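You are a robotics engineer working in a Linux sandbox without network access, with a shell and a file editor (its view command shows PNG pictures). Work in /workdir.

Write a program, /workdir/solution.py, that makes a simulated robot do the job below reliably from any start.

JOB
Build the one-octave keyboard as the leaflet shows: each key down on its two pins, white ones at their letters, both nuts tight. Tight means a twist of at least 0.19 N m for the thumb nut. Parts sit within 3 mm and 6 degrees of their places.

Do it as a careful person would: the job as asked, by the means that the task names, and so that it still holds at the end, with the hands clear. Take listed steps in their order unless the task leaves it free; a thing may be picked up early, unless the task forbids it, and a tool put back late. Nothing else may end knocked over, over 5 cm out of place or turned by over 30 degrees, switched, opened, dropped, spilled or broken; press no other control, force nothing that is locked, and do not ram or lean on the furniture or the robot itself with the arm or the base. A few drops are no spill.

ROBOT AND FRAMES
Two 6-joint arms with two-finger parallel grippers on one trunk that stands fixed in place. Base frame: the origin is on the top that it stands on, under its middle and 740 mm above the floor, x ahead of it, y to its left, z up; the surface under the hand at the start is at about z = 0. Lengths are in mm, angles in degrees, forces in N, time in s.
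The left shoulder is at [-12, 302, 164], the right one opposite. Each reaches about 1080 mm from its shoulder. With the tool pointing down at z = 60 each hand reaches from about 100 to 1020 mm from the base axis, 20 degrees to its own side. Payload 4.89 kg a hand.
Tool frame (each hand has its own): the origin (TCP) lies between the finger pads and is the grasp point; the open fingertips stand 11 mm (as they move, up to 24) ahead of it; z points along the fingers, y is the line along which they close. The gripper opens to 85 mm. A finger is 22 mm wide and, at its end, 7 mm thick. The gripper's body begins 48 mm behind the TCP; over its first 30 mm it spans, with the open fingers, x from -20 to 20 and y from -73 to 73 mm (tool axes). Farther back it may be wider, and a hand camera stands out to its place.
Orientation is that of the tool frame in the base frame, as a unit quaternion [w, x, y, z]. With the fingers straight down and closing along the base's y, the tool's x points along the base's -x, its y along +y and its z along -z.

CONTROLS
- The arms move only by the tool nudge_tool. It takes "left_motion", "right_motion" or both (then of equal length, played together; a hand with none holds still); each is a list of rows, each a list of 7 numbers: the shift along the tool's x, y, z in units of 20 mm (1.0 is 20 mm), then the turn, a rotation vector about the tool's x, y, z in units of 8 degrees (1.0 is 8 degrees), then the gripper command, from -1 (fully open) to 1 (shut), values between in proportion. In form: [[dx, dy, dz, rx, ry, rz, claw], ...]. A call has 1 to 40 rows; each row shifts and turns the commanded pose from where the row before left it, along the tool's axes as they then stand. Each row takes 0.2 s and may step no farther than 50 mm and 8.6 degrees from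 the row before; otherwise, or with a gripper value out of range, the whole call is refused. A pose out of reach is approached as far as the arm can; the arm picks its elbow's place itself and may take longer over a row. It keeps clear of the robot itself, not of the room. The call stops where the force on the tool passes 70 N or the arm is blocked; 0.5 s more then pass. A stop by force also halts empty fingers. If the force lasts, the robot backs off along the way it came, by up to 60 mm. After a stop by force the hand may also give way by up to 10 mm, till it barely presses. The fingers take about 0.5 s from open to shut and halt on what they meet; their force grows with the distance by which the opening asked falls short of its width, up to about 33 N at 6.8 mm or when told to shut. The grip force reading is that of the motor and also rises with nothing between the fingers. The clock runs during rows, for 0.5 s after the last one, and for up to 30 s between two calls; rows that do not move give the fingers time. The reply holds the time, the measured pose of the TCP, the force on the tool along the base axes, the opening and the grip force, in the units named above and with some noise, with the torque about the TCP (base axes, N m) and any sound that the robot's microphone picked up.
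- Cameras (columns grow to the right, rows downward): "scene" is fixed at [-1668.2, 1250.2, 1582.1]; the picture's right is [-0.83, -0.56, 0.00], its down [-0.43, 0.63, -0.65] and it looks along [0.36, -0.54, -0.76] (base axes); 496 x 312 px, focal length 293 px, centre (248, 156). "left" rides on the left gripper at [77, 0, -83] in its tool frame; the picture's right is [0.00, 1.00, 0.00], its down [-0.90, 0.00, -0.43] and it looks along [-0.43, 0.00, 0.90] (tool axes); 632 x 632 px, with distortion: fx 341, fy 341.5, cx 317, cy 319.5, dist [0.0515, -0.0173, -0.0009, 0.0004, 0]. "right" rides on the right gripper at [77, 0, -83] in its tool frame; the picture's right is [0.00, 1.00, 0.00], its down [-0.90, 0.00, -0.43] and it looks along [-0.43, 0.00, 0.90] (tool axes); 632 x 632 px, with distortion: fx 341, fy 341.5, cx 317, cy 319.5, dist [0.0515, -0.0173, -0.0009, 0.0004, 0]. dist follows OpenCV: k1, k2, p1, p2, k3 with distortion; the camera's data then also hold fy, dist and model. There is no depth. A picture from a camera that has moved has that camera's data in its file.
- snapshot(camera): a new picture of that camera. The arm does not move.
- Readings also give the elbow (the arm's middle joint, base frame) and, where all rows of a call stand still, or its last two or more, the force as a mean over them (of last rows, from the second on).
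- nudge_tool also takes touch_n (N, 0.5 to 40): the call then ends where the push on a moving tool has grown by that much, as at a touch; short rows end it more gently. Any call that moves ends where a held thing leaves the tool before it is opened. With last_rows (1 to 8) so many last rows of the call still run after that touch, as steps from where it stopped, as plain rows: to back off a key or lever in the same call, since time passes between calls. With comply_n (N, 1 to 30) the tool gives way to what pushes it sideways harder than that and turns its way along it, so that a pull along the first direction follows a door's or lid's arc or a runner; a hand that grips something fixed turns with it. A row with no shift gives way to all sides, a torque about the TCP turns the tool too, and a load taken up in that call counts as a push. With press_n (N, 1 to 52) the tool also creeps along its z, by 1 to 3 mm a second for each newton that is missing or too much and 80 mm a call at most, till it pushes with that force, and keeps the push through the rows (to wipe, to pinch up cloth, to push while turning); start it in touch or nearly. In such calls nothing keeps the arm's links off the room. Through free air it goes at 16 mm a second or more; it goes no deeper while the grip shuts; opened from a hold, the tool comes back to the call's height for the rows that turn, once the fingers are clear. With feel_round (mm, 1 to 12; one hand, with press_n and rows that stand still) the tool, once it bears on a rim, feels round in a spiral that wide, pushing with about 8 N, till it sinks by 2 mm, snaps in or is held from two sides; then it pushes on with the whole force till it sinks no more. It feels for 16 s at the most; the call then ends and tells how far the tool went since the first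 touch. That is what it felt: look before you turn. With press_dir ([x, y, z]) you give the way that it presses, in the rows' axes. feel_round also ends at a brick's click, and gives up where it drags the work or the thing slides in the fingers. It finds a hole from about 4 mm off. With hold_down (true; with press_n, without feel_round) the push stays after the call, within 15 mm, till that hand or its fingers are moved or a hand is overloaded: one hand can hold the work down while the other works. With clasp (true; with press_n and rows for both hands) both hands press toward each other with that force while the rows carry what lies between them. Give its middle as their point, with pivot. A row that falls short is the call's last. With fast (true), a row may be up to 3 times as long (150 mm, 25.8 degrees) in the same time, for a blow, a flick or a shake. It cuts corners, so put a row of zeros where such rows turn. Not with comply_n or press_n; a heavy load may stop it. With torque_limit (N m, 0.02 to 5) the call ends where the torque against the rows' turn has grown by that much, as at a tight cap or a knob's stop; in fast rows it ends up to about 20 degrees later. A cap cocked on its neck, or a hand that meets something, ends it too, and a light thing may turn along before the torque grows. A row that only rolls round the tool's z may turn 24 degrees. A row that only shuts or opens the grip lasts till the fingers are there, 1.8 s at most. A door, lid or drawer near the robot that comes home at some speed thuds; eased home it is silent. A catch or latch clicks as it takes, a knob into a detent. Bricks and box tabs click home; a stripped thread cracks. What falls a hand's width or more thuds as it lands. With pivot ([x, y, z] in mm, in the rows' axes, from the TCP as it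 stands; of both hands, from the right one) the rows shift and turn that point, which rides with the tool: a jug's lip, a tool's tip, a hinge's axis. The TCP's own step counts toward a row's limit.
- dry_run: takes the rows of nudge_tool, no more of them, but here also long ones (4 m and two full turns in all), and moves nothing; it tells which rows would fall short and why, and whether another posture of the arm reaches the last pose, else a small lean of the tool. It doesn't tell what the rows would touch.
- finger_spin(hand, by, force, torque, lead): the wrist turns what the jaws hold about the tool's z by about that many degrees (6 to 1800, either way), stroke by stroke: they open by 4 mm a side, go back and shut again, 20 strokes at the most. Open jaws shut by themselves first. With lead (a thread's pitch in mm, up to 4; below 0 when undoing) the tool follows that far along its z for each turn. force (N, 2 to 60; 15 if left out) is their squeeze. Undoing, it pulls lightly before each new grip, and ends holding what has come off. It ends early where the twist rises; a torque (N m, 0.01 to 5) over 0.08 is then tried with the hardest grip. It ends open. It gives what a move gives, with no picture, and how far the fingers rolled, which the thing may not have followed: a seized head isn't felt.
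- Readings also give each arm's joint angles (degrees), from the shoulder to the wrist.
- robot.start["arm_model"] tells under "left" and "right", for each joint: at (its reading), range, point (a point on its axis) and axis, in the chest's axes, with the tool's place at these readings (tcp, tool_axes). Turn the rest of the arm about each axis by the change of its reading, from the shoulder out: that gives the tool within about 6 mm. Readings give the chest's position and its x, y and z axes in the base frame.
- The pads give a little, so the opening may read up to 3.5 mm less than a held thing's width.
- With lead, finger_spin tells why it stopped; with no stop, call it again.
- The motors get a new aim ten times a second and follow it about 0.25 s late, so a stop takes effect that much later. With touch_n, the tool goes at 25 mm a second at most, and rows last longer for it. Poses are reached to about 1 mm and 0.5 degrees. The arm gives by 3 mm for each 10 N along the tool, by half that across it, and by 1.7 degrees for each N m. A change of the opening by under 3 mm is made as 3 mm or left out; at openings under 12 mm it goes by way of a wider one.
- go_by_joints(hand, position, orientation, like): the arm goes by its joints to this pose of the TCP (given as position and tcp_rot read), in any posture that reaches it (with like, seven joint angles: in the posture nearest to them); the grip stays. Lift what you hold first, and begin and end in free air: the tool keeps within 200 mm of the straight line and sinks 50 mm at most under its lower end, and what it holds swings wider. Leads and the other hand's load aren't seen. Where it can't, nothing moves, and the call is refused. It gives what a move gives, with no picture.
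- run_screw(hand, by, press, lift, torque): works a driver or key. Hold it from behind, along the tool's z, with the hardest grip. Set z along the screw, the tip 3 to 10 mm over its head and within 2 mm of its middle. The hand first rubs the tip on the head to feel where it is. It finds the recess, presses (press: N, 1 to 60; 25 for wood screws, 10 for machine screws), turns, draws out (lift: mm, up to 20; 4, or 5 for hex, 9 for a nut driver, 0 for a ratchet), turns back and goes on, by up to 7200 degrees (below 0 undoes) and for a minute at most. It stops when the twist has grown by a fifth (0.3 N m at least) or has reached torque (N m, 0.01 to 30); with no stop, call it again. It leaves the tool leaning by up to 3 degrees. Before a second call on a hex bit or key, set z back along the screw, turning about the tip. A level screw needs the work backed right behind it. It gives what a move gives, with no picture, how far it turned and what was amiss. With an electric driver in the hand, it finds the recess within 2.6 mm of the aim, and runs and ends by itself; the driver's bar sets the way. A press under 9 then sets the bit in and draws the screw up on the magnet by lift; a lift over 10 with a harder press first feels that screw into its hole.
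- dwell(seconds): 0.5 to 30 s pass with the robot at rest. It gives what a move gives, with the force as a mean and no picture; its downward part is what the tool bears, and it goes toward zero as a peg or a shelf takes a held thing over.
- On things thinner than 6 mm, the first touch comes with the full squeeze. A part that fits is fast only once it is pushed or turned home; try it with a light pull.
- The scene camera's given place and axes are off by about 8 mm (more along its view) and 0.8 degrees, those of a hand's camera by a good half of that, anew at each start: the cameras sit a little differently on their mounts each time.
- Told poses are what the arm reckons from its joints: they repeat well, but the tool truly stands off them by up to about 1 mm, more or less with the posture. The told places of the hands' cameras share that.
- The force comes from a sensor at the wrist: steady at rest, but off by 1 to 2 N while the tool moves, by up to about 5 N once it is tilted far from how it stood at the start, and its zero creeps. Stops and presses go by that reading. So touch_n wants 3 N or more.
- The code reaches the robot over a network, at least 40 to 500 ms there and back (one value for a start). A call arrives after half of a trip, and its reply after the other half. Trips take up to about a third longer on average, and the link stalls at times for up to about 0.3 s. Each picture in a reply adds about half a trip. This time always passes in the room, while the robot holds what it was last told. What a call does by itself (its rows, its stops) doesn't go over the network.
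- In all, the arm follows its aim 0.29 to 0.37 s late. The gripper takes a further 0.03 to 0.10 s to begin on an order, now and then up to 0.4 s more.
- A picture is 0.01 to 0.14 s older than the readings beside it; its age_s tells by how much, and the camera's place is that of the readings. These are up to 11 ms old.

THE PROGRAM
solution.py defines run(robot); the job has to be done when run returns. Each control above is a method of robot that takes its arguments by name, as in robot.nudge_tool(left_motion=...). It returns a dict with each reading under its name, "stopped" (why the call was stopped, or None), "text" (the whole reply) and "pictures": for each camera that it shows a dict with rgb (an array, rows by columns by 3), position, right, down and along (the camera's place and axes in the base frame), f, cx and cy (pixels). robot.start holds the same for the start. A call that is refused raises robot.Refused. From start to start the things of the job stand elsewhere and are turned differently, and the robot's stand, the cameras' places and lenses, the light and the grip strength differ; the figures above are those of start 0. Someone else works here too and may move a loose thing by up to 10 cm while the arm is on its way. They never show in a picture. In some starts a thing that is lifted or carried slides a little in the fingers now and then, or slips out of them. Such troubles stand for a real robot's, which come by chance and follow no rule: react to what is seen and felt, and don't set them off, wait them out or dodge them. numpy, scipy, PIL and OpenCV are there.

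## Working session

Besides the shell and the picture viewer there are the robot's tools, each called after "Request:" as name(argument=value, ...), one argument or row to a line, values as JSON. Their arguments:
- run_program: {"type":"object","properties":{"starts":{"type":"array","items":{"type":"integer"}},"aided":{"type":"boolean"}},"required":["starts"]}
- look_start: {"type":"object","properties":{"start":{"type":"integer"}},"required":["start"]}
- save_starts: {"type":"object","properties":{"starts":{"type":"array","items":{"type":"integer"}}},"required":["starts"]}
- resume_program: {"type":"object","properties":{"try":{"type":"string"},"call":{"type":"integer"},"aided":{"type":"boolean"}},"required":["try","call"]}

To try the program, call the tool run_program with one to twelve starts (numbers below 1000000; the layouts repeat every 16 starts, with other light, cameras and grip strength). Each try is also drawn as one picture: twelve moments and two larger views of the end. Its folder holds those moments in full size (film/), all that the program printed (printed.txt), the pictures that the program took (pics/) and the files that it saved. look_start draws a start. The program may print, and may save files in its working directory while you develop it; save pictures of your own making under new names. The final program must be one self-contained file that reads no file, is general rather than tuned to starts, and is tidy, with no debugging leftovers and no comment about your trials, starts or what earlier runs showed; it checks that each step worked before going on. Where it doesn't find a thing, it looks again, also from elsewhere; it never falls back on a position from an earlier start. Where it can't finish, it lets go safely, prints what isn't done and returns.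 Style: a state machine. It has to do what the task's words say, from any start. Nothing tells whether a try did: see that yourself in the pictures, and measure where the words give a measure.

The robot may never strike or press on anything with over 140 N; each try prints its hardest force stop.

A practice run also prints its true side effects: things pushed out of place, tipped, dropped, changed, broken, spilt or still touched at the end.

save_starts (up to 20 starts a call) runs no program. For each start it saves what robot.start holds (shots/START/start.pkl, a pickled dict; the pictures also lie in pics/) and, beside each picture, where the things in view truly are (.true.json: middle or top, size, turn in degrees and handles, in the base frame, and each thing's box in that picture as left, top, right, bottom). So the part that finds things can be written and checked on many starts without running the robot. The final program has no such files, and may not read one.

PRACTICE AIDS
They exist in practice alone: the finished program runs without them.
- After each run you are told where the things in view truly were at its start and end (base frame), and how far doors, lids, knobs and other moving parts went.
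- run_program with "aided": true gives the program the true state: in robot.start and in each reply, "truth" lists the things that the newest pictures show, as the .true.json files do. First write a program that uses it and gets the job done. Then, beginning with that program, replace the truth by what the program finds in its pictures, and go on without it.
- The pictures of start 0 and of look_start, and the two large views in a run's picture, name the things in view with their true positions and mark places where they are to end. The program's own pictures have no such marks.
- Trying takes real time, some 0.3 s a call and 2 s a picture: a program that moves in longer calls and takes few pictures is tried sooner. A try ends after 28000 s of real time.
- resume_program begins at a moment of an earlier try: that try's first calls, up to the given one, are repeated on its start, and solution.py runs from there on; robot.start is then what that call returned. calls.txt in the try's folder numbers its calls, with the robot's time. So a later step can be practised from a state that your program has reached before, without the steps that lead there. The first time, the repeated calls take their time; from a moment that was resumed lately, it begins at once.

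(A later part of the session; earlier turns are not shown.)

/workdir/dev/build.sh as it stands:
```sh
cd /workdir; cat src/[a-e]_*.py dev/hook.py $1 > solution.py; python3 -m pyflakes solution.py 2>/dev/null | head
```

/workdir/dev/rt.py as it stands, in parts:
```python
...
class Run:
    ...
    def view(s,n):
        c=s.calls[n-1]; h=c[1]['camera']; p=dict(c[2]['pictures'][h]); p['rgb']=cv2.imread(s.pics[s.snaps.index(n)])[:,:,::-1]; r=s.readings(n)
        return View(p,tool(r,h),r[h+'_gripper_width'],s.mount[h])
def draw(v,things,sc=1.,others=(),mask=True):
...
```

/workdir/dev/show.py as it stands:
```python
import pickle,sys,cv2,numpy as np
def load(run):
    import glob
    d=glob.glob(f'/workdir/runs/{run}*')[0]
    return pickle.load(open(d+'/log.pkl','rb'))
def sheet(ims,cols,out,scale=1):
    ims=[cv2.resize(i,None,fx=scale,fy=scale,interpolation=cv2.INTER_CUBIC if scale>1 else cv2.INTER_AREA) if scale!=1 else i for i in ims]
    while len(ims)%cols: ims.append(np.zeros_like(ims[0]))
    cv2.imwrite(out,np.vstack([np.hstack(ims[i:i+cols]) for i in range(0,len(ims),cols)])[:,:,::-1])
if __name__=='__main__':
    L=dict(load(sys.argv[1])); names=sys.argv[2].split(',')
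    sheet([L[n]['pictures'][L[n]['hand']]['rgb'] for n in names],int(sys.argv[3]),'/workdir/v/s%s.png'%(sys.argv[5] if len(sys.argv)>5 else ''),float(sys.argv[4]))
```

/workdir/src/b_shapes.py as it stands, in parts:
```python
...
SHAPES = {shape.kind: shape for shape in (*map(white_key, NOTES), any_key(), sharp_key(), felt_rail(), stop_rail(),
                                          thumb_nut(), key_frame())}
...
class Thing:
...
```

```bash
cd /workdir && sh dev/build.sh; for s in 1 8; do echo "== $s"; grep -v -E '^[0-9]+ +(miss|steady|width|frame|scan)' runs/016_start$s/log.txt | cut -c1-170 | head -120; done
```

```text
== 1
0 /workdir/runs/016_start1
0 start 1
11 calibrated right 0.94 [ 3.1   3.73 -3.27 -0.47 -0.06  0.17] [ 314.28 -294.59   -0.  ] -0.28
24 calibrated left 0.94 [ 0.82  0.28  4.25 -0.35  0.06 -0.02] [ 313.63 -295.32    0.  ] -0.34
29 ===== the felt rail 49.7
30 plan right felt rail [266.66 106.49   7.  ] [ 12.     0.    27.39   0.    -0.   180.  ] False
32 pre-grasp 1.0 1.0 [ 0.12 -0.42 -0.02]
37 in hand 1.0 [-0.96 -0.1  -0.   -0.14] 18.0
40 down [-0.08  0.78  0.42  0.17 -0.    0.09] 0.9 [-0.9, -1.7, 1.7] [0.22, -0.06, 0.03]
46 check the felt rail 0.99 0.79 [-0.13 -1.2  -0.67 -0.97 -0.04 -0.13] [-0.73 -0.62]
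46 ===== the key C sharp 79.1
47 plan right sharp [301.79 -78.22  14.5 ] [62.   0.  27.5  0.  -0.   0. ] False
49 pre-grasp 0.94 0.86 [ 0.29 -0.15 -0.09]
54 in hand 0.82 [ 0.65  1.18 -0.   -0.11] 11.7
57 down [ 0.24 -0.02 -0.82 -0.   -0.12 -0.17] 0.74 [-0.4, -0.8, -0.2] [0.11, -0.08, 0.0]
60 in hand 0.76 [ 0.99  1.17 -0.   -0.08] 11.7
65 down [ 0.11  0.24  0.42 -0.    0.11 -0.2 ] 0.74 [-0.8, -0.5, -0.5] [0.1, -0.14, 0.01]
67 INJECT the key C sharp 0.7
68 ===== the key C sharp 110.1
74 seek sharp 335.38 -231.38
74 found None
74 ===== the key D sharp 114.5
75 plan right sharp [ 250.53 -135.24   14.5 ] [62.   0.  27.5  0.  -0.   0. ] False
77 pre-grasp 0.9 0.86 [ 0.24  0.88 -0.31]
81 INJECT the key D sharp 0.0
82 ===== the key D sharp 129.8
88 seek sharp 258.35 -143.64
88 found None
88 ===== the key F sharp 138.3
89 plan right sharp [364.42 -33.69  14.5 ] [62.   0.  27.5  0.  -0.   0. ] False
91 pre-grasp 0.93 0.86 [-0.87  0.32  0.1 ]
95 INJECT the key F sharp 0.15
96 ===== the key F sharp 149.7
102 seek sharp 360.08 -76.08
102 found None
102 ===== the key G sharp 154.1
103 plan right sharp [418.19  29.18  14.5 ] [62.   0.  27.5  0.  -0.   0. ] False
105 pre-grasp 0.91 0.86 [-0.49  0.25  0.09]
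109 INJECT the key G sharp 0.15
110 ===== the key G sharp 164.9
116 seek sharp 399.24 -44.22
116 found None
116 ===== the key A sharp 169.5
116 ===== the key C 169.5
117 plan right C [ 334.9  -484.66    9.  ] [62.    0.   31.49  0.   -0.    0.  ] False
119 pre-grasp 1.0 0.69 [ 0.32 -0.06  0.11]
123 INJECT the key C 0.0
124 ===== the key C 181.1
130 seek C 332.0 -435.02
130 found None
130 ===== the key D 185.5
130 ===== the key E 185.5
131 plan right E [ 335.23 -585.72    9.  ] [62.    0.   31.49  0.   -0.    0.  ] False
133 pre-grasp 1.0 0.71 [ 0.24 -0.36  0.07]
138 in hand 0.66 [-1.01  1.29 -0.   -0.13] 12.8
138 TROUBLE the part has slid in the fingers
141 stopped: stopped in row 9 (right hand): the force on the tool changed by as much as was asked; the commanded pose now lies on the row's line, as far along as the tool
142 put down E 0 [ 335.46 -586.09    9.  ] 0.91
143 ===== the key E 208.4
144 plan right E [ 335.46 -586.09    9.  ] [62.    0.   31.49  0.   -0.    0.  ] False
146 pre-grasp 1.0 0.69 [-0.39  0.33 -0.21]
149 stopped: stopped in row 3 (right hand): the held thing left the tool; the commanded pose is now the measured one
149 TROUBLE the right arm was stopped or has lost its load
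149 DROPPED at [ 403.  -590.8  137.5] 0.0
150 ===== the key E 217.1
156 seek E 335.04 -585.65
156 found None
156 ===== the key F 221.5
157 plan right F [ 321.69 -444.53    9.  ] [62.   0.  31.5  0.  -0.   0. ] False
159 pre-grasp 1.0 0.69 [-0.64  0.42 -0.03]
160 stopped: stopped in row 6 (right hand): the force on the tool changed by as much as was asked; the commanded pose now lies on the row's line, as far along as the tool
161 TROUBLE the fingers met something
161 ===== the key F 227.5
167 seek F 321.04 -444.1
167 found None
167 ===== the key G 232.9
168 plan right G [ 345.28 -763.42    9.  ] [62.   0.  31.5  0.  -0.   0. ] False
170 pre-grasp 1.0 0.69 [-1.13  0.66  0.01]
174 INJECT the key G 1.0
175 ===== the key G 253.0
181 seek G 310.65 -317.85
181 found None
181 ===== the key A 257.6
182 plan right A [ 254.09 -542.65    9.  ] [62.   0.  31.5  0.  -0.   0. ] False
184 pre-grasp 1.0 0.71 [ 0.15 -0.07 -0.04]
188 INJECT the key A 0.0
189 ===== the key A 268.3
195 seek A 265.42 -493.89
195 found None
195 ===== the key B 272.9
196 plan right B [ 337.35 -631.63    9.  ] [62.   0.  31.5  0.  -0.   0. ] False
198 pre-grasp 1.0 0.71 [-0.17  0.41  0.09]
203 in hand 0.89 [-0.38  1.15 -0.    0.07] 12.3
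207 down [ 0.41 -0.11  0.21  0.23 -0.02  0.08] 0.85 [-0.8, -0.7, -0.6] [0.13, -0.15, 0.02]
213 check the key B 0.94 0.9 [ 0.44 -0.32 -0.96 -0.33 -0.12 -0.14] [-1.23 -0.76]
213 ===== the stop rail 294.6
214 plan right stop rail [281.88 178.79   7.  ] [ 12.     0.    27.24   0.    -0.   180.  ] False
216 pre-grasp 0.88 1.0 [-0.6  -0.57 -0.09]
220 INJECT the stop rail 0.4
221 ===== the stop rail 309.6
227 seek stop rail 312.56 -30.08
227 found None
227 ===== the left nut 317.4
229 ===== the left nut 319.6
230 plan right nut [  39.08 -157.33    6.5 ] [ 0.    0.   27.07  0.   -0.    0.  ] False
232 pre-grasp 1.0 1.0 [-0.53 -0.19 -1.26]
236 INJECT the left nut 1.0
237 ===== the left nut 334.8
243 seek nut 344.64 -195.92
243 found None
243 ===== the left nut 339.2
244 plan right nut [ 109.56 -159.24    6.5 ] [ 0.    0.   27.07  0.   -0.    0.  ] False
246 pre-grasp 1.0 1.0 [-0.53  0.01 -0.01]
250 INJECT the left nut 0.0
251 ===== the left nut 351.0
257 seek nut 148.59 -168.93
257 found None
257 ===== the right nut 355.4
259 ===== the right nut 357.1
260 plan right nut [148.68 -63.11   6.5 ] [ 0.    0.   27.07  0.   -0.    0.  ] False
== 8
0 /workdir/runs/016_start8
0 start 8
12 calibrated right 0.95 [ 1.47 -3.08 -1.19 -0.25  0.16 -0.52] [ 343.68 -294.1    -0.  ] 1.44
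25 calibrated left 0.97 [-3.67  3.43 -5.58  0.12 -0.25  0.34] [ 344.24 -293.85   -0.  ] 1.41
30 ===== the felt rail 56.4
31 plan right felt rail [227.72  83.34   7.  ] [-12.     0.    27.39   0.    -0.     0.  ] False
33 pre-grasp 0.98 1.0 [-0.77  0.15  0.04]
37 INJECT the felt rail 0.15
38 ===== the felt rail 70.9
44 seek felt rail 269.42 11.64
44 found None
44 ===== the key C sharp 77.3
45 plan right sharp [ 389.23 -126.12   14.5 ] [62.   0.  27.5  0.  -0.   0. ] False
47 pre-grasp 0.95 0.88 [-0.32  0.   -0.09]
51 INJECT the key C sharp 0.7
52 ===== the key C sharp 91.8
58 seek sharp 372.29 -202.61
58 found None
58 ===== the key D sharp 97.6
59 plan right sharp [366.04 -80.67  14.5 ] [62.   0.  27.5  0.  -0.   0. ] False
61 pre-grasp 0.88 0.88 [-0.49  0.06  0.12]
65 INJECT the key D sharp 0.15
66 ===== the key D sharp 112.3
72 seek sharp 364.36 -123.09
72 found None
72 ===== the key F sharp 117.8
73 plan right sharp [342.23 -35.43  14.5 ] [62.   0.  27.5  0.  -0.   0. ] False
75 pre-grasp 0.88 0.88 [-0.47 -0.02  0.2 ]
79 INJECT the key F sharp 0.15
80 ===== the key F sharp 131.3
86 seek sharp 345.88 -75.51
86 found None
86 ===== the key G sharp 136.9
87 plan right sharp [347.52  -3.12  14.5 ] [62.   0.  27.5  0.  -0.   0. ] False
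89 pre-grasp 0.95 0.88 [-0.21  0.44  0.02]
93 INJECT the key G sharp 0.0
94 ===== the key G sharp 149.2
100 seek sharp 350.17 -39.12
100 found None
100 ===== the key A sharp 154.6
101 plan right sharp [392.03  40.39  14.5 ] [62.   0.  27.5  0.  -0.   0. ] False
103 pre-grasp 0.88 0.88 [-0.43 -0.05  0.24]
108 in hand 0.8 [ 0.52 -0.61 -0.   -0.19] 11.6
113 down [ 0.06  0.33  0.22  0.    0.1  -0.03] 0.72 [0.0, 0.8, -0.4] [-0.11, -0.01, 0.01]
119 check the key A sharp 0.92 0.91 [-0.55 -0.07 -0.21 -0.24  5.72  0.09] [ 5.77 -9.67]
119 press the key A sharp [-60.     0.     5.77]
122 rub None [ 285.2 -357.7   78.7] 
127 check the key A sharp 0.94 0.91 [ 0.75 -0.82 -0.88 -0.44 -5.92  0.65] [-7.08  8.92]
127 press the key A sharp [95.    0.    8.92]
130 rub None [ 439.9 -354.    64.6] 
135 check the key A sharp 0.94 0.91 [-0.53 -0.   -0.3  -0.23  5.69  0.27] [ 5.65 -9.72]
135 press the key A sharp [-60.     0.     5.65]
138 rub None [ 286.4 -357.7   78.7] 
143 check the key A sharp 0.91 0.91 [ 0.75 -0.68 -0.9  -0.51 -6.03  0.79] [-7.21  9.08]
143 press the key A sharp [95.    0.    9.08]
146 rub None [ 440.3 -353.7   64.6] 
151 check the key A sharp 0.96 0.91 [-0.72 -0.1  -0.22 -0.34  5.68  0.42] [ 5.72 -9.63]
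151 ===== the key C 233.9
152 plan right C [ 321.32 -495.37    9.  ] [62.    0.   31.49  0.   -0.    0.  ] False
154 pre-grasp 1.0 0.73 [-0.8  -0.38  0.04]
158 INJECT the key C 0.4
159 ===== the key C 246.3
165 seek C 327.07 -381.58
165 found None
165 ===== the key D 252.1
166 plan right D [ 290.73 -680.57    9.  ] [62.    0.   31.49  0.   -0.    0.  ] False
168 pre-grasp 1.0 0.73 [-0.19 -0.35  0.03]
172 INJECT the key D 1.0
173 ===== the key D 268.8
179 seek D 335.62 -238.43
179 found None
179 ===== the key E 274.4
180 plan right E [ 299.15 -582.05    9.  ] [62.    0.   31.49  0.   -0.    0.  ] False
182 pre-grasp 1.0 0.73 [-0.89 -0.1   0.01]
186 INJECT the key E 0.0
187 ===== the key E 287.5
193 seek E 303.48 -530.31
193 found None
193 ===== the key F 293.1
194 plan right F [ 309.66 -453.56    9.  ] [40.   0.  31.5  0.  -0.   0. ] False
196 pre-grasp 1.0 0.79 [-0.37  0.22 -0.03]
200 INJECT the key F 0.15
201 ===== the key F 304.7
207 seek F 316.8 -416.82
207 found None
207 ===== the key G 310.1
208 plan right G [ 345.72 -754.28    9.  ] [62.   0.  31.5  0.  -0.   0. ] False
210 pre-grasp 1.0 0.73 [ 0.1  -0.16 -0.06]
214 INJECT the key G 0.4
215 ===== the key G 328.2
221 seek G 361.02 -503.22
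221 found None
221 ===== the key A 336.8
221 ===== the key B 336.8
222 plan right B [ 288.24 -630.06    9.  ] [62.   0.  31.5  0.  -0.   0. ] False
224 pre-grasp 0.94 0.71 [-0.35 -0.14  0.08]
228 INJECT the key B 0.15
229 ===== the key B 349.1
235 seek B 294.71 -582.27
235 found None
235 ===== the stop rail 354.7
236 plan right stop rail [345.94 161.03   7.  ] [ 12.     0.    27.24   0.    -0.   180.  ] False
238 pre-grasp 0.82 1.0 [0.45 0.74 0.07]
242 INJECT the stop rail 0.15
243 ===== the stop rail 370.9
249 seek stop rail 351.29 92.02
249 found None
249 ===== the left nut 380.3
250 plan right nut [ 150.98 -124.61    6.5 ] [ 0.    0.   27.07  0.   -0.    0.  ] False
252 pre-grasp 0.97 1.0 [-0.65 -0.06 -2.53]
257 in hand 0.92 [-0.   -0.54 -0.1   0.  ] 26.0
261 stopped: stopped in row 4 (right hand): the force on the tool changed by as much as was asked; the commanded pose now lies on the row's line, as far along as the tool
262 down [ 0.09  0.37  6.75  0.34 -0.36 -0.27] 0.96 [0.3, 0.1, -0.2] [0.03, 0.1, 0.03]
263 {'stopped': None, 'time': 465.3, 'fingers rolled': 1040.0, 'strokes': 7, 'pictures': {}} [ 370.8 -191.5   97.7] 38.8
264 {'stopped': None, 'time': 526.2, 'fingers rolled': 900.0, 'strokes': 6, 'pictures': {}} [ 370.  -190.6   94.8] 38.4
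265 {'stopped': 'the twist at the wrist rose to the torque asked for', 'time': 569.0, 'fingers rolled': 227.0, 'strokes': 5, 'pictures': {}} [ 369.6 -191.4   93.7] 38.4
270 check the key A sharp 0.82 0.91 [-0.77 -0.04  0.21 -0.26  5.73 -0.05] [ 6.21 -9.27]
270 check the left nut 0.88 1.0 [-0.15 -0.04  0.79 -0.04 -0.07 -0.  ] [0.79]
270 ===== the right nut 576.6
271 plan right nut [178.3  -47.39   6.5 ] [ 0.    0.   27.07  0.   -0.    0.  ] False
```

```bash
cd /workdir && for s in 10 4; do echo "== $s"; grep -v -E '^[0-9]+ +(miss|width|frame|scan)' runs/016_start$s/log.txt | grep -v -E "=====|plan right|plan left" | cut -c1-190 | head -150; done
```

```text
== 10
0 /workdir/runs/016_start10
0 start 10
12 calibrated right 0.94 [ 1.52 -2.87 -0.28  0.07  0.17 -0.09] [ 353.59 -196.11   -0.  ] -0.66
25 calibrated left 0.97 [-1.45  4.2   4.83 -0.11 -0.17  0.35] [ 353.57 -197.7    -0.  ] -0.82
33 pre-grasp 0.83 1.0 [-2.42  1.55  0.12]
38 in hand 0.93 [ 2.67 -1.09  0.   -0.27] 18.0
38   steady [1. 1. 1. 1. 1.] [ 0.    0.14  1.87  0.19 -0.2 ]
41 down [-0.35 -0.37  0.33 -0.08  0.08  0.12] 0.88 [0.2, 0.2, 0.9] [-0.02, 0.02, 0.0]
41   steady [1. 1. 1. 1. 1.] [ 0.77  0.24  2.31  0.51 -0.05]
47 check the felt rail 0.99 0.87 [-0.41 -0.06 -0.56 -2.18 -0.06  0.16] [-0.63 -0.49]
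50 pre-grasp 0.93 0.88 [-1.12  0.78  0.21]
55 in hand 0.7 [-0.76  0.61 -0.   -0.17] 11.6
55   steady [1. 1. 1. 1.] [0.28 0.24 0.15 2.05]
58 down [-0.04  0.23 -0.19  0.34 -0.   -0.11] 0.78 [-0.8, -0.1, 0.7] [-0.01, -0.12, 0.0]
58   steady [1.   0.92 1.   1.  ] [3.25 0.21 0.18 2.35]
64 check the key C sharp 0.97 0.91 [-0.14  0.02 -0.24 -0.05 -0.1  -0.  ] [-0.35 -0.07]
67 pre-grasp 0.95 0.88 [-1.32  1.04  0.07]
72 in hand 0.83 [ 0.81  0.23  0.   -0.1 ] 11.6
72   steady [1. 1. 1. 1.] [0.39 0.11 0.11 1.08]
76 down [ 0.27  0.18 -0.39 -0.   -0.   -0.  ] 0.72 [-0.3, 0.7, 1.0] [-0.14, -0.01, 0.0]
76   steady [1. 1. 1. 1.] [-0.01  0.12  0.29  2.92]
82 check the key D sharp 0.98 0.92 [-0.09 -0.27  0.11  0.17  0.02  0.18] [0.13 0.07]
85 pre-grasp 0.87 0.88 [-1.31  1.24 -0.02]
90 in hand 0.85 [ 0.35 -0.1  -0.   -0.03] 11.6
90   steady [1. 1. 1. 0.] [0.48 0.35 0.48 3.81]
90 TROUBLE the part has slid in the fingers
94 put down sharp 0 [370.84  59.98  14.5 ] 0.0
98 pre-grasp 0.85 0.88 [ 0.16 -0.32 -0.02]
103 in hand 0.85 [ 1.    0.3  -0.    0.05] 11.6
103   steady [1. 1. 1. 1.] [0.84 0.25 0.45 2.98]
106 down [ 0.05  0.18  0.26  0.11  0.23 -0.16] 0.71 [-0.1, 0.9, 1.2] [-0.14, -0.04, -0.02]
106   steady [1. 1. 1. 1.] [0.01 0.25 0.48 1.76]
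112 check the key F sharp 0.93 0.91 [ 0.11  0.02 -0.67  0.18 -0.34 -0.03] [-1.03 -0.1 ]
115 pre-grasp 0.91 0.88 [-1.19  1.45  0.02]
120 in hand 0.77 [0.24 0.11 0.   0.02] 11.6
120   steady [1. 1. 1. 1.] [1.3  0.21 0.38 3.18]
125 down [ 0.48  0.11 -0.31 -0.23 -0.12 -0.17] 0.78 [-0.1, 0.7, 0.9] [-0.12, -0.01, -0.01]
125   steady [1.   0.92 1.   1.  ] [-0.07  0.13  0.34  1.19]
131 check the key G sharp 0.97 0.91 [ 0.25 -0.18 -0.94  0.05 -0.34 -0.01] [-1.29 -0.38]
134 pre-grasp 0.84 0.96 [-0.78  1.43  0.02]
139 in hand 0.84 [-0.22  0.02 -0.    0.05] 11.6
139   steady [1.   1.   0.88 1.  ] [ 1.62  0.07  0.13 -0.05]
144 down [-0.02  0.38 -0.01  0.23 -0.34 -0.31] 0.69 [-0.2, 1.2, 0.4] [-0.19, -0.04, 0.01]
144   steady [1.   1.   0.91 0.75] [ 2.51 -0.14  0.    0.  ]
150 check the key A sharp 0.98 0.91 [-0.06 -0.34 -0.89 -0.62 -0.52  0.04] [-1.43 -0.04]
153 pre-grasp 1.0 0.73 [-0.34  1.86 -0.03]
158 in hand 0.99 [-0.58 -0.26  0.    0.03] 12.8
158   steady [1. 1. 1. 1. 1. 1.] [-0.36 -0.45 -0.28 -0.05  0.79 -0.08]
164 down [ 0.2   0.06 -0.63  0.01 -0.25  0.19] 0.97 [-0.2, 0.6, 0.1] [-0.11, 0.01, -0.01]
164   steady [1.  1.  1.  1.  0.5 1. ] [-0.27 -0.44 -0.22 -0.04  3.45 -0.03]
170 check the key C 0.99 0.92 [ 0.5   0.41 -0.42 -0.23 -0.22  0.2 ] [-0.85 -0.05]
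173 pre-grasp 1.0 0.73 [-0.59  1.08  0.  ]
178 in hand 0.79 [-0.69  0.52 -0.   -0.07] 12.8
178   steady [1.   1.   0.93 1.   0.75 1.  ] [-0.18 -1.73 -0.42 -0.33  0.79  0.09]
184 down [ 0.23 -0.35  0.68  0.01  0.33  0.04] 0.97 [0.2, 0.3, 0.2] [-0.05, 0.05, -0.04]
184   steady [1. 1. 1. 1. 1. 1.] [-0.45 -0.84 -0.33 -0.29 -0.95 -0.01]
190 check the key D 1.0 0.81 [ 0.71 -0.21 -1.17  0.05 -0.29  0.15] [-1.75 -0.69]
193 pre-grasp 0.99 0.73 [-0.37  1.36 -0.03]
198 in hand 0.9 [-0.51 -0.07  0.    0.04] 12.8
198   steady [1.   1.   1.   0.9  0.75 1.  ] [-0.19 -0.35 -0.04  0.11  2.13  0.01]
203 down [ 0.13  0.53  0.42 -0.23 -0.02  0.08] 0.97 [-0.4, 0.2, -0.4] [-0.06, -0.06, 0.0]
203   steady [1. 1. 1. 1. 1. 1.] [-0.19 -0.09 -0.03 -0.22  1.12  0.02]
209 check the key E 1.0 0.9 [ 0.62  0.04 -0.92 -0.43 -0.25  0.  ] [-1.46 -0.51]
212 pre-grasp 1.0 0.61 [-0.55  0.87  0.3 ]
217 in hand 0.77 [-0.35  0.18  0.   -0.06] 12.0
217   steady [1.   1.   0.75 1.  ] [ 0.04  0.13  1.91 -0.03]
223 down [-0.14  0.06  0.15  0.12 -0.24 -0.09] 0.91 [-0.3, 0.4, 0.7] [-0.09, -0.08, -0.03]
223   steady [1. 1. 1. 1.] [-0.19 -0.23  1.11  0.02]
229 check the key F 0.98 0.87 [ 0.43  0.15 -0.62  0.49 -0.14 -0.08] [-0.95 -0.39]
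232 pre-grasp 1.0 0.73 [-0.97  1.11  0.1 ]
236 INJECT the key G 1.0
243 seek G 346.94 -230.75
243 found None
246 pre-grasp 1.0 0.73 [-0.58 -0.55  0.13]
251 in hand 0.94 [-0.94  0.09  0.   -0.05] 12.4
251   steady [1. 1. 1. 1. 1. 1.] [-0.01 -0.21 -0.27 -0.21  0.82 -0.2 ]
254 stopped: stopped in row 3 (right hand): the force on the tool changed by as much as was asked; the commanded pose now lies on the row's line, as far along as the tool got
255 down [ 1.69  0.02 21.63  0.01 -0.24  0.5 ] 0.27 [0.1, 0.8, 1.2] [-0.16, -0.08, 0.0]
258 in hand 0.45 [ 2.11  0.33  0.   -0.26] 12.4
258 TROUBLE the part has slid in the fingers
261 stopped: stopped in row 8 (right hand): the force on the tool changed by as much as was asked; the commanded pose now lies on the row's line, as far along as the tool got
262 put down A 0 [ 320.19 -437.92    9.  ] 7.0
266 pre-grasp 1.0 0.73 [-1.04  0.19  0.07]
271 in hand 0.94 [-0.08  0.14  0.   -0.01] 12.0
271   steady [1. 1. 1. 1. 1. 1.] [ 0.25 -0.23 -0.25  0.23  0.96 -0.17]
275 stopped: stopped in row 3 (right hand): the force on the tool changed by as much as was asked; the commanded pose now lies on the row's line, as far along as the tool got
276 down [ 1.71  0.07 20.61  0.02 -0.35  0.63] 0.22 [0.4, 0.6, 1.8] [-0.1, -0.01, -0.02]
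279 in hand 0.34 [ 1.1   0.48  0.   -0.38] 12.0
279 TROUBLE the part has slid in the fingers
282 stopped: stopped in row 8 (right hand): the force on the tool changed by as much as was asked; the commanded pose now lies on the row's line, as far along as the tool got
283 put down A 0 [ 319.15 -437.73    9.  ] 8.1
287 pre-grasp 1.0 0.71 [-1.49 -0.29 -0.05]
292 in hand 0.97 [-0.25  0.07  0.    0.01] 12.0
292   steady [1.   1.   1.   0.89 1.   1.  ] [ 0.16 -0.13 -0.27  0.36  0.62 -0.25]
297 stopped: stopped in row 3 (right hand): the force on the tool changed by as much as was asked; the commanded pose now lies on the row's line, as far along as the tool got
298 down [ 1.54 -0.39 17.69  0.36 -0.24  0.31] 0.26 [0.3, 0.8, 2.0] [-0.19, -0.08, -0.02]
299 TROUBLE the part does not go onto its guides
302 stopped: stopped in row 7 (right hand): the force on the tool changed by as much as was asked; the commanded pose now lies on the row's line, as far along as the tool got
303 put down A 0 [ 317.65 -438.03    9.  ] 13.1
307 pre-grasp 1.0 0.71 [-3.81 -0.4   0.09]
312 in hand 0.98 [-0.52 -0.09  0.    0.05] 12.0
312   steady [1. 1. 1. 1. 1. 1.] [ 0.12 -0.1  -0.38  0.01  0.19 -0.1 ]
317 stopped: stopped in row 3 (right hand): the force on the tool changed by as much as was asked; the commanded pose now lies on the row's line, as far along as the tool got
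318 down [ 1.36 -1.27 16.15 -0.21 -0.47  0.48] 0.24 [0.9, 0.0, 2.3] [-0.09, -0.12, -0.01]
321 in hand 0.32 [-0.47  0.56  0.   -0.37] 12.4
321 TROUBLE the part has slid in the fingers
324 stopped: stopped in row 7 (right hand): the force on the tool changed by as much as was asked; the commanded pose now lies on the row's line, as far along as the tool got
325 put down A 0 [ 313.84 -438.44    9.  ] 14.4
329 pre-grasp 1.0 0.71 [-3.84  0.13  0.16]
334 in hand 0.97 [-0.44  0.24 -0.    0.03] 12.0
339 stopped: stopped in row 4 (right hand): the force on the tool changed by as much as was asked; the commanded pose now lies on the row's line, as far along as the tool got
340 down [ 1.33 -0.66 16.38  0.25 -0.58  0.33] 0.31 [0.5, 0.6, 2.6] [-0.1, -0.09, 0.01]
343 in hand 0.31 [ 0.4   0.82 -0.   -0.36] 12.4
343 TROUBLE the part has slid in the fingers
346 stopped: stopped in row 6 (right hand): the force on the tool changed by as much as was asked; the commanded pose now lies on the row's line, as far along as the tool got
347 put down A 0 [ 310.   -438.35    9.  ] 14.8
351 pre-grasp 1.0 0.71 [-3.71 -0.85 -0.05]
356 in hand 0.94 [-0.18 -0.26 -0.    0.07] 12.0
361 stopped: stopped in row 5 (right hand): the force on the tool changed by as much as was asked; the commanded pose now lies on the row's line, as far along as the tool got
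362 down [ 1.41 -0.98 11.38  0.13 -0.01  0.16] 0.1 [0.2, -0.1, 2.6] [-0.18, -0.1, 0.01]
363 TROUBLE the part does not go onto its guides
366 stopped: stopped in row 5 (right hand): the force on the tool changed by as much as was asked; the commanded pose now lies on the row's line, as far along as the tool got
367 put down A 0 [ 306.3  -439.22    9.  ] 19.1
371 pre-grasp 0.7 0.73 [ 1.06  0.26 -0.22]
376 in hand 0.59 [ 2.06 -0.02 -0.    0.04] 12.0
380 stopped: stopped in row 3 (right hand): the force on the tool changed by as much as was asked; the commanded pose now lies on the row's line, as far along as the tool got
381 down [ 1.61 -1.04 20.6  -0.32  0.1   0.53] 0.31 [0.3, 1.4, 1.3] [-0.2, -0.05, -0.03]
384 in hand 0.34 [ 2.81  0.35 -0.   -0.34] 12.0
384 TROUBLE the part has slid in the fingers
387 stopped: stopped in row 8 (right hand): the force on the tool changed by as much as was asked; the commanded pose now lies on the row's line, as far along as the tool got
388 put down A 0 [ 307.36 -438.94    9.  ] 6.3
392 pre-grasp 0.7 0.71 [-3.71 -0.15 -0.08]
397 in hand 0.59 [ 2.24  0.08 -0.   -0.02] 12.4
401 stopped: stopped in row 5 (right hand): the force on the tool changed by as much as was asked; the commanded pose now lies on the row's line, as far along as the tool got
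402 down [ 1.84 -0.93 12.35 -0.33 -0.12  0.08] 0.35 [1.0, -0.2, 2.8] [-0.08, 0.02, 0.01]
405 in hand 0.42 [ 2.78  1.25 -0.   -0.59] 12.4
405 TROUBLE the part has slid in the fingers
408 stopped: stopped in row 6 (right hand): the force on the tool changed by as much as was asked; the commanded pose now lies on the row's line, as far along as the tool got
409 put down A 0 [ 303.65 -439.09    9.  ] 15.5
413 pre-grasp 0.69 0.71 [-4.08 -0.25  0.06]
418 in hand 0.5 [-3.48  0.42  0.   -0.19] 12.4
418 TROUBLE the part has slid in the fingers
421 stopped: stopped in row 8 (right hand): the force on the tool changed by as much as was asked; the commanded pose now lies on the row's line, as far along as the tool got
422 put down A 0 [ 299.57 -439.35    9.  ] 0.1
426 pre-grasp 1.0 0.73 [-0.75 -1.18  0.25]
430 INJECT the key B 0.6
437 seek B 351.52 -391.6
437 found None
441 pre-grasp 0.93 1.0 [-0.34 -0.29  0.06]
446 in hand 0.92 [ 0.22 -0.04 -0.    0.06] 22.0
== 4
0 /workdir/runs/016_start4
0 start 4
11 calibrated right 0.94 [ 2.94  4.61  0.2  -0.37 -0.42  0.21] [365.93 -95.59  -0.  ] 0.25
24 calibrated left 0.94 [ 3.68 -1.8   1.55 -0.42  0.13  0.31] [365.74 -95.18  -0.  ] 0.36
31 pre-grasp 1.0 1.0 [-0.95  1.55  0.01]
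36 in hand 0.85 [-0.3   0.63 -0.   -0.29] 18.0
36   steady [1.   1.   1.   1.   0.75 1.  ] [-0.1   0.02 -0.12  1.08 -1.18 -0.26]
36 TROUBLE the frame is not where it was
39 stopped: stopped in row 8 (left hand): the force on the tool changed by as much as was asked; the commanded pose now lies on the row's line, as far along as the tool got
40 put down felt rail 0 [350.42 297.35   7.  ] 0.21
51 pre-grasp 1.0 1.0 [ 0.92 -1.18 -0.17]
56 in hand 0.85 [ 0.16  0.53  0.   -0.18] 18.0
56   steady [1.   1.   1.   0.75 0.75] [-0.04  0.02  0.27  1.44 -0.53]
56 TROUBLE the frame is not where it was
60 put down felt rail 0 [351.24 296.1    7.  ] 0.31
71 pre-grasp 1.0 1.0 [ 1.24 -0.91  0.08]
76 in hand 0.82 [-0.09  0.31  0.   -0.21] 18.0
76   steady [1.  1.  1.  0.5 1.  1. ] [ 0.07  0.23 -0.03  2.86 -0.08  1.3 ]
76 TROUBLE the frame is not where it was
80 put down felt rail 0 [352.39 295.08   7.  ] 0.71
91 pre-grasp 1.0 1.0 [ 0.55 -0.88 -0.05]
96 in hand 0.91 [ 0.16  0.38  0.   -0.19] 18.0
96   steady [1.   1.   1.   0.5  0.75 1.  ] [ 0.03  0.09  0.38  2.17 -0.34  0.96]
96 TROUBLE the frame is not where it was
100 put down felt rail 0 [352.86 294.15   7.  ] 0.11
111 pre-grasp 1.0 1.0 [ 0.15 -0.68  0.06]
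116 in hand 0.88 [-0.43  0.38 -0.   -0.15] 18.0
116   steady [1.   1.   1.   1.   0.75 1.  ] [-0.12  0.05 -0.02  1.11 -0.62 -0.17]
116 TROUBLE the frame is not where it was
120 put down felt rail 0 [352.94 293.46   7.  ] 0.41
131 pre-grasp 1.0 1.0 [ 0.55 -0.6  -0.09]
136 in hand 0.91 [ 0.33  0.49 -0.   -0.34] 18.0
136   steady [1. 1. 1. 1. 1. 1.] [-0.11 -0.01  0.07  1.48 -0.38 -0.09]
136 TROUBLE the frame is not where it was
140 put down felt rail 0 [353.44 292.82   7.  ] 0.01
151 pre-grasp 1.0 1.0 [ 0.44 -1.32 -0.02]
156 in hand 0.85 [ 0.07  0.67  0.   -0.21] 18.0
156   steady [1. 1. 1. 1. 1. 1.] [ 0.01  0.11  0.37  1.53 -0.61  0.11]
156 TROUBLE the frame is not where it was
160 put down felt rail 0 [353.77 291.46   7.  ] 0.1
171 pre-grasp 1.0 1.0 [ 0.   -1.12  0.07]
176 in hand 0.84 [-0.44  0.64  0.   -0.08] 18.0
176   steady [1. 1. 1. 1. 1. 1.] [ 0.05  0.15  0.41  1.77 -0.78  0.48]
176 TROUBLE the frame is not where it was
180 put down felt rail 0 [353.67 290.35   7.  ] -0.99
191 pre-grasp 1.0 1.0 [ 0.64 -0.91  0.33]
196 in hand 0.91 [-0.8   0.41 -0.   -0.05] 18.0
196   steady [1.   1.   1.   1.   0.75 1.  ] [ 0.01  0.21 -0.36  1.29  0.03 -0.26]
201 down [ 0.06  0.31  0.37 -0.15 -0.33  0.01] 0.78 [-0.1, 0.0, 0.6] [-0.05, 0.01, 0.02]
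201   steady [1. 1. 1. 1. 1.] [ 0.2   2.03 -0.52  1.6   0.31]
207 check the felt rail 0.99 0.81 [-0.23  0.05  0.4  -1.77  0.29  0.1 ] [0.77 0.02]
210 pre-grasp 1.0 0.86 [-1.69  1.04  0.2 ]
215 in hand 0.98 [-0.66 -0.08  0.   -0.22] 11.5
215   steady [1. 1. 1. 1.] [-0.31 -0.05  0.04  0.46]
219 down [-0.11  0.34  0.25  0.    0.33  0.08] 0.78 [0.0, 0.2, 1.8] [-0.03, 0.1, 0.01]
219   steady [1. 1. 1. 1.] [-0.14 -0.02  0.39  1.78]
225 check the key C sharp 0.96 0.91 [ 1.    0.54 -0.46  0.06 -0.21 -0.22] [-0.67 -0.11]
228 pre-grasp 0.93 0.86 [-1.49  2.26 -0.25]
233 in hand 0.82 [ 0.36  0.18  0.   -0.19] 11.5
233   steady [1.  1.  1.  0.5] [1.16 0.22 0.32 1.91]
238 down [ 0.25 -0.15 -0.37  0.01 -0.25  0.17] 0.92 [0.2, 0.5, 0.4] [-0.03, 0.06, -0.01]
238   steady [1. 1. 1. 1.] [ 0.22  0.1   0.58 -0.2 ]
244 check the key D sharp 0.93 0.91 [ 0.96 -0.02 -0.32  0.28 -0.54 -0.21] [-0.89  0.58]
247 pre-grasp 0.96 0.86 [-1.39  2.08 -0.21]
252 in hand 0.92 [ 0.41 -0.    0.   -0.27] 11.5
252   steady [1. 1. 1. 1.] [0.18 0.16 0.37 0.26]
255 down [ 0.27  0.07  0.22 -0.11  0.21  0.14] 0.91 [-0.1, 0.2, 0.4] [-0.03, 0.02, 0.01]
255   steady [1. 1. 1. 1.] [0.09 0.16 0.35 0.82]
261 check the key F sharp 0.93 0.91 [ 0.05 -0.27  0.59 -0.28  0.42  0.  ] [ 1.04 -0.11]
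265 pre-grasp 0.97 0.86 [-1.38  1.87 -0.11]
270 in hand 0.93 [ 0.83 -0.53  0.   -0.06] 11.5
270   steady [1. 1. 1. 1.] [-0.05  0.01 -0.12  0.44]
274 down [ 0.    0.49 -0.03  0.24 -0.02 -0.13] 0.89 [0.0, -0.8, -0.2] [0.08, -0.04, 0.0]
274   steady [1. 1. 1. 1.] [ 0.15 -0.06  0.19 -0.13]
280 check the key G sharp 0.93 0.91 [ 0.4   0.02 -0.57  0.13 -0.22 -0.13] [-0.8  -0.21]
283 pre-grasp 0.88 1.0 [-1.28  1.31  0.15]
288 in hand 0.78 [-0.44 -0.68 -0.   -0.13] 11.5
288   steady [1.  1.  0.7] [ 0.95  0.1  -0.04]
291 down [ 0.17  0.69  0.91  0.01  0.1  -0.16] 0.7 [0.2, -0.5, -0.9] [0.07, 0.03, 0.0]
291   steady [1. 1. 1.] [ 0.23  0.17 -0.03]
297 check the key A sharp 0.87 0.93 [ 0.28 -0.5  -1.25 -0.75 -0.37  0.02] [-1.64 -0.63]
300 pre-grasp 1.0 0.69 [-1.32  0.68 -0.04]
305 in hand 0.97 [ 0.55 -0.49  0.   -0.22] 12.7
305   steady [1.   1.   0.92 1.   1.   1.  ] [ 0.26  0.08 -0.03  0.03  0.34 -0.03]
311 down [-0.33 -0.21 -0.28  0.12 -0.04 -0.05] 0.87 [0.2, -0.4, -1.3] [0.05, 0.01, 0.01]
311   steady [1. 1. 1. 1. 1. 1.] [ 0.01 -0.17 -0.21  0.01  1.49  0.08]
317 check the key C 1.0 0.89 [-0.19  0.02 -0.69 -0.14 -0.14 -0.03] [-0.97 -0.46]
320 pre-grasp 1.0 0.71 [-0.2   0.55 -0.02]
325 in hand 0.96 [ 1.25 -0.58  0.   -0.05] 12.7
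325   steady [1.   1.   0.83 1.   1.   1.  ] [ 0.14 -0.12 -0.16  0.24  0.21 -0.05]
331 down [-0.   -0.29  0.53 -0.11  0.08  0.01] 0.99 [0.5, -0.4, -1.0] [0.07, 0.04, 0.0]
331   steady [1. 1. 1. 1. 1. 1.] [-0.11 -0.19 -0.07  0.04  0.26 -0.02]
337 check the key D 1.0 0.76 [ 0.36 -0.23 -0.45 -0.   -0.18 -0.07] [-0.81 -0.16]
340 pre-grasp 0.99 0.69 [-0.63  0.72  0.01]
345 in hand 0.93 [ 0.33 -0.62 -0.   -0.03] 12.7
345   steady [1.   1.   1.   0.92 1.   1.  ] [ 0.1   0.04 -0.02  0.   -0.25  0.15]
351 down [ 0.27  0.39 -0.03  0.   -0.15  0.13] 0.96 [0.1, -0.5, -1.3] [0.08, -0.02, 0.01]
351   steady [1. 1. 1. 1. 1. 1.] [-0.06  0.02 -0.06 -0.14 -0.52  0.12]
357 check the key E 1.0 0.86 [ 0.35  0.06 -0.15  0.24 -0.13  0.07] [-0.4   0.07]
360 pre-grasp 1.0 0.82 [-0.64  0.39 -0.01]
365 in hand 0.75 [ 0.06 -0.89  0.   -0.07] 12.0
365   steady [1.   0.29 0.56 0.82 1.  ] [ 0.05  0.    0.    0.   -0.03]
365 TROUBLE the part has slid in the fingers
369 put down F 0 [ 319.95 -246.02    9.  ] 0.2
373 pre-grasp 1.0 0.82 [ 0.68 -0.91 -0.02]
378 in hand 0.77 [ 0.07 -0.74  0.    0.06] 12.5
378   steady [1.   0.29 0.67 0.89 1.  ] [ 0.09  0.    0.    0.   -0.05]
378 TROUBLE the part has slid in the fingers
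382 put down F 0 [ 320.63 -246.92    9.  ] -0.1
386 pre-grasp 1.0 0.82 [-0.1  -0.63 -0.06]
391 in hand 0.8 [-0.   -0.97  0.   -0.04] 12.0
391   steady [1.   0.29 0.67 0.91 1.  ] [-0.05  0.    0.   -0.04 -0.1 ]
391 TROUBLE the part has slid in the fingers
395 put down F 0 [ 320.52 -247.55    9.  ] -0.3
399 pre-grasp 1.0 0.82 [ 0.62 -0.6  -0.09]
404 in hand 0.76 [-0.18 -0.78 -0.   -0.18] 12.0
408 down [ 0.04 -0.09  0.05  0.11  0.3  -0.29] 0.97 [-0.3, -0.4, -0.9] [0.06, 0.0, 0.0]
408   steady [1.   1.   1.   0.89 1.  ] [-0.04 -0.13 -0.23  0.91  0.05]
414 check the key F 0.96 0.77 [ 0.37 -0.09 -0.5   0.16 -0.06 -0.12] [-0.64 -0.41]
417 pre-grasp 1.0 0.69 [-0.61  0.5  -0.01]
422 in hand 0.98 [-0.24 -0.43  0.   -0.13] 12.5
422   steady [1. 1. 1. 1. 1. 1.] [ 0.32  0.25 -0.17 -0.1   0.3   0.02]
426 down [ 0.15  0.11 -0.48  0.    0.08  0.02] 0.97 [-0.1, 0.0, -0.9] [0.0, -0.03, 0.01]
426   steady [1. 1. 1. 1. 1. 1.] [ 0.14 -0.   -0.12  0.    0.57 -0.01]
432 check the key A 0.97 0.77 [ 0.23 -0.3  -1.03  0.11 -0.13  0.2 ] [-1.29 -0.82]
435 pre-grasp 0.99 0.69 [-0.28  0.49 -0.01]
439 INJECT the key B 0.6
446 seek B 341.29 -299.1
446 found None
450 TROUBLE the right arm has no free way
454 TROUBLE the right arm has no free way
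458 TROUBLE the right arm has no free way
462 TROUBLE the right arm has no free way
466 TROUBLE the right arm has no free way
470 TROUBLE the right arm has no free way
474 TROUBLE the right arm has no free way
478 TROUBLE the right arm has no free way
480 cpu 87.84
```

```bash
cd /workdir && grep -E '^[0-9]+ +frame' runs/016_start4/log.txt | head -30 | cut -c1-100; for s in 1 8 10 11 13; do echo == $s; grep -E '^[0-9]+ +frame' runs/016_start$s/log.txt | awk '{printf "%s:%s/%s ", $1,$3,$4}'; echo; done; sed -n '/^446 seek/,$p' runs/016_start10/log.txt | head -5;  sed -n '/^446 in hand/,$p' runs/016_start10/log.txt | grep -v -E '^[0-9]+ +(miss|width|frame|scan)' | cut -c1-170 | head -50
```

```text
3 frame 0.86 [358.12 -96.05   0.  ]
36 frame 0.45 0.28 [0.56 0.69 0.01]
47 frame 0.89 0.91 [0. 0. 0.]
56 frame 0.41 0.28 [-0.51  0.88  0.07]
67 frame 0.91 0.91 [ 0. -0. -0.]
76 frame 0.4 0.28 [-0.37  0.82  0.05]
87 frame 0.9 0.91 [ 0. -0.  0.]
96 frame 0.45 0.27 [-0.    0.86  0.08]
107 frame 0.92 0.91 [0. 0. 0.]
116 frame 0.42 0.28 [-0.17  0.88  0.06]
127 frame 0.91 0.91 [-0. -0. -0.]
136 frame 0.45 0.27 [-0.35  0.81  0.11]
147 frame 0.92 0.91 [ 0. -0. -0.]
156 frame 0.49 0.27 [0.25 0.53 0.12]
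167 frame 0.91 0.91 [-0.  0.  0.]
176 frame 0.42 0.27 [-0.1   1.26  0.1 ]
187 frame 0.91 0.91 [0. 0. 0.]
196 frame 0.52 0.28 [-0.09  0.97  0.17]
207 frame 0.93 0.62 [-0.18 -1.26 -0.1 ]
215 frame 0.91 0.35 [0.36 0.48 0.06]
225 frame 0.89 0.63 [-0.58 -0.26 -0.02]
233 frame 0.83 0.4 [ 0.68  0.32 -0.04]
244 frame 0.85 0.63 [-0.47 -0.56 -0.05]
252 frame 0.78 0.45 [ 0.06  0.3  -0.  ]
261 frame 0.83 0.63 [ 0.11 -0.3  -0.  ]
270 frame 0.84 0.43 [-0.23 -0.18 -0.21]
280 frame 0.79 0.61 [ 0.02 -0.27  0.07]
288 frame 0.66 0.41 [-0.11  0.33 -0.  ]
297 frame 0.74 0.62 [0.15 0.11 0.05]
305 frame 0.61 0.4 [-0.25  0.04 -0.13]
== 1
3:0.92/[ 37:0.83/0.31 46:0.9/0.61 54:0.92/0.34 60:0.87/0.34 74:0.86/0.63 88:0.92/0.75 130:0.79/0.66 167:0.82/0.75 181:0.82/0.8 203:0.74/0.34 213:0.78/0.63 243:0.79/0.64 257:0.8/0.7 
== 8
4:0.89/[ 58:0.84/0.62 72:0.92/0.65 108:0.85/0.31 119:0.74/0.62 127:0.75/0.63 135:0.76/0.62 143:0.73/0.63 151:0.76/0.65 165:0.72/0.81 179:0.7/0.84 207:0.72/0.84 257:0.59/0.33 270:0.69/0.63 278:0.61/0.33 289:0.7/0.63 
== 10
4:0.85/[ 38:0.74/0.32 47:0.81/0.66 55:0.92/0.38 64:0.92/0.66 72:0.88/0.43 82:0.87/0.66 103:0.75/0.47 112:0.85/0.66 120:0.79/0.46 131:0.79/0.65 139:0.69/0.45 150:0.78/0.67 158:0.7/0.42 170:0.8/0.65 178:0.72/0.45 190:0.74/0.65 198:0.65/0.49 209:0.78/0.64 217:0.68/0.43 229:0.83/0.64 243:0.77/0.73 251:0.75/0.45 271:0.78/0.45 292:0.75/0.44 312:0.75/0.45 334:0.76/0.45 356:0.76/0.45 376:0.74/0.45 397:0.75/0.45 437:0.71/0.71 446:0.73/0.45 468:0.67/0.43 474:0.69/0.43 492:0.68/0.43 500:0.65/0.43 521:0.65/0.43 538:0.64/0.43 546:0.64/0.43 565:0.67/0.43 584:0.66/0.43 590:0.64/0.43 610:0.65/0.43 627:0.64/0.43 633:0.64/0.43 661:0.69/0.68 675:0.68/0.68 
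== 11
3:0.84/[355.18 71:1.0/0.28 80:0.8/0.6 88:0.8/0.6 96:0.8/0.6 104:0.81/0.6 112:0.77/0.6 120:0.87/0.36 129:0.7/0.61 137:0.71/0.61 145:0.71/0.61 153:0.72/0.61 161:0.7/0.62 191:0.6/0.4 200:0.64/0.61 208:0.63/0.61 216:0.63/0.61 224:0.65/0.62 232:0.63/0.62 281:0.63/0.82 322:0.63/0.8 331:0.64/0.45 341:0.59/0.67 349:0.57/0.68 357:0.57/0.68 365:0.57/0.67 373:0.57/0.67 420:0.6/0.47 432:0.54/0.68 440:0.49/0.68 444:0.68/0.85 448:0.49/0.67 452:0.67/0.85 456:0.51/0.67 464:0.5/0.68 472:0.51/0.68 480:0.51/0.68 488:0.55/0.47 499:0.46/0.66 503:0.66/0.84 507:0.46/0.66 511:0.66/0.84 515:0.46/0.66 519:0.67/0.84 523:0.46/0.66 527:0.66/0.84 531:0.47/0.66 535:0.66/0.84 539:0.46/0.66 543:0.67/0.84 547:0.45/0.66 551:0.66/0.84 555:0.46/0.66 559:0.66/0.84 563:0.46/0.66 567:0.66/0.84 575:0.47/0.49 584:0.66/0.84 592:0.49/0.48 601:0.67/0.84 609:0.49/0.48 618:0.67/0.84 626:0.49/0.49 635:0.66/0.84 643:0.5/0.49 654:0.43/0.65 658:0.66/0.83 662:0.45/0.66 666:0.65/0.83 670:0.43/0.66 674:0.66/0.83 678:0.44/0.66 682:0.65/0.83 686:0.45/0.66 690:0.66/0.83 698:0.46/0.48 707:0.65/0.83 715:0.46/0.48 724:0.65/0.83 732:0.45/0.48 741:0.66/0.83 749:0.45/0.48 758:0.67/0.83 766:0.46/0.48 775:0.66/0.83 783:0.45/0.48 792:0.66/0.83 800:0.46/0.48 809:0.66/0.83 817:0.45/0.48 826:0.65/0.83 834:0.44/0.48 841:0.66/0.83 878:0.53/0.42 892:0.44/0.62 896:0.69/0.82 900:0.48/0.62 904:0.68/0.82 908:0.47/0.63 912:0.68/0.82 916:0.49/0.63 920:0.67/0.82 924:0.47/0.63 928:0.68/0.82 932:0.49/0.63 936:0.68/0.82 940:0.48/0.62 944:0.69/0.82 
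== 13
3:0.9/[ 43:0.88/0.34 57:0.86/0.88 71:0.85/0.84 79:0.87/0.34 89:0.9/0.62 97:0.89/0.36 108:0.75/0.62 119:0.81/0.78 133:0.8/0.81 169:0.76/0.39 187:0.76/0.84 201:0.7/0.82 223:0.67/0.57 237:0.66/0.65 251:0.72/0.79 278:0.68/0.78 
446 in hand 0.92 [ 0.22 -0.04 -0.    0.06] 22.0
446   steady [1. 1.] [-0.27 -0.2 ]
449 stopped: stopped in row 8 (left hand): the force on the tool changed by as much as was asked; the commanded pose now lies on the row's line, as far along as the tool 
450 down [ 0.12  0.6  11.89 -0.01 -0.49  0.01] 0.56 [-0.5, 1.9, -1.0] [-0.07, -0.11, -0.01]
453 in hand 0.52 [ 1.35 -0.   -0.    0.27] 22.0
453 TROUBLE the part has slid in the fingers
457 put down stop rail 0 [338.74   0.99   7.  ] 0.16
458 ===== the stop rail 631.0
461 plan right stop rail [338.74   0.99   7.  ] [-12.     0.    27.24   0.    -0.     0.  ] False
463 pre-grasp 0.91 1.0 [-0.61  0.01  0.  ]
468 in hand 0.85 [ 0.95  1.36 -0.    0.21] 22.0
468   steady [1. 1. 1.] [-0.25 -0.29 -0.04]
470 stopped: stopped in row 7 (right hand): the force on the tool changed by as much as was asked; the commanded pose now lies on the row's line, as far along as the tool
471 down [-0.07 -0.38 14.22  0.01 -0.16  0.08] 0.71 [-0.1, 0.9, 0.0] [-0.14, -0.02, -0.03]
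474 in hand 0.56 [ 0.13  1.12 -0.    0.2 ] 22.0
474   steady [1. 1. 1.] [ 0.07  0.16 -0.18]
477 stopped: stopped in row 4 (right hand): the force on the tool changed by as much as was asked; the commanded pose now lies on the row's line, as far along as the tool
478 down [-0.68  0.32 24.22  0.01 -0.16  0.16] 0.83 [-0.3, 0.3, 0.5] [-0.12, -0.04, -0.04]
479 TROUBLE the part does not go onto its guides
483 put down stop rail 0 [338.12   1.     7.  ] -0.64
484 ===== the stop rail 669.9
485 plan right stop rail [338.12   1.     7.  ] [-12.     0.    27.24   0.    -0.     0.  ] False
487 pre-grasp 0.92 1.0 [-0.12 -0.48 -0.07]
492 in hand 0.84 [ 0.98  1.31  0.   -0.08] 22.0
492   steady [1. 1. 1.] [-0.16 -0.25  0.05]
496 stopped: stopped in row 7 (right hand): the force on the tool changed by as much as was asked; the commanded pose now lies on the row's line, as far along as the tool
497 down [ 0.77  0.29 14.25  0.01  0.17 -0.3 ] 0.59 [0.4, 2.3, 0.3] [-0.12, 0.03, -0.06]
500 in hand 0.65 [-0.12  1.15 -0.   -0.08] 22.0
500   steady [0.94 1.   1.  ] [-0.24 -0.44  0.08]
504 stopped: stopped in row 7 (right hand): the force on the tool changed by as much as was asked; the commanded pose now lies on the row's line, as far along as the tool
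505 down [-0.49 -0.48 11.97  0.1   0.09  0.24] 0.65 [-0.6, 1.0, 0.6] [-0.16, -0.1, -0.02]
508 in hand 0.47 [-0.21  1.62 -0.   -0.07] 22.0
508 TROUBLE the part has slid in the fingers
512 put down stop rail 0 [338.     0.52   7.  ] -0.24
513 ===== the stop rail 708.0
514 plan right stop rail [338.     0.52   7.  ] [-12.     0.    27.24   0.    -0.     0.  ] False
516 pre-grasp 0.92 1.0 [ 0.51 -0.34 -0.01]
521 in hand 0.81 [ 0.97  1.3  -0.    0.21] 22.0
521   steady [1. 1. 1.] [-0.13 -0.12 -0.12]
523 stopped: stopped in row 4 (right hand): the force on the tool changed by as much as was asked; the commanded pose now lies on the row's line, as far along as the tool
524 down [ 0.52  0.28 24.19  0.18  0.01  0.21] 0.67 [-1.0, 0.7, 1.0] [-0.13, -0.09, 0.05]
525 TROUBLE the part does not go onto its guides
529 put down stop rail 0 [338.51   0.18   7.  ] -0.14
530 ===== the stop rail 732.7
531 plan right stop rail [338.51   0.18   7.  ] [-12.     0.    27.24   0.    -0.     0.  ] False
533 pre-grasp 0.92 1.0 [-0.39 -1.52 -0.11]
538 in hand 0.78 [1.01 1.29 0.   0.1 ] 22.0
538   steady [1. 1. 1.] [-0.03 -0.01  0.05]
542 stopped: stopped in row 7 (right hand): the force on the tool changed by as much as was asked; the commanded pose now lies on the row's line, as far along as the tool
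543 down [-0.06 -0.04 13.15  0.18  0.17  0.07] 0.48 [-0.9, 0.6, 0.7] [-0.1, -0.13, 0.0]
```

```bash
cd /workdir/dev && cat > t10.py <<'E'
exec(open('/workdir/dev/rt.py').read().split("if __name__")[0])
r=Run('016_start4')
fr=Thing(SHAPES['frame'],r.frame['left'])
ims=[]
for n in (36,196,365):
    v=r.view(n); ims.append(draw(v,[fr],1.0))
sheet(ims,3,'/workdir/v/s1.png',1)
E
python3 t10.py
```

```text
(no output)
```

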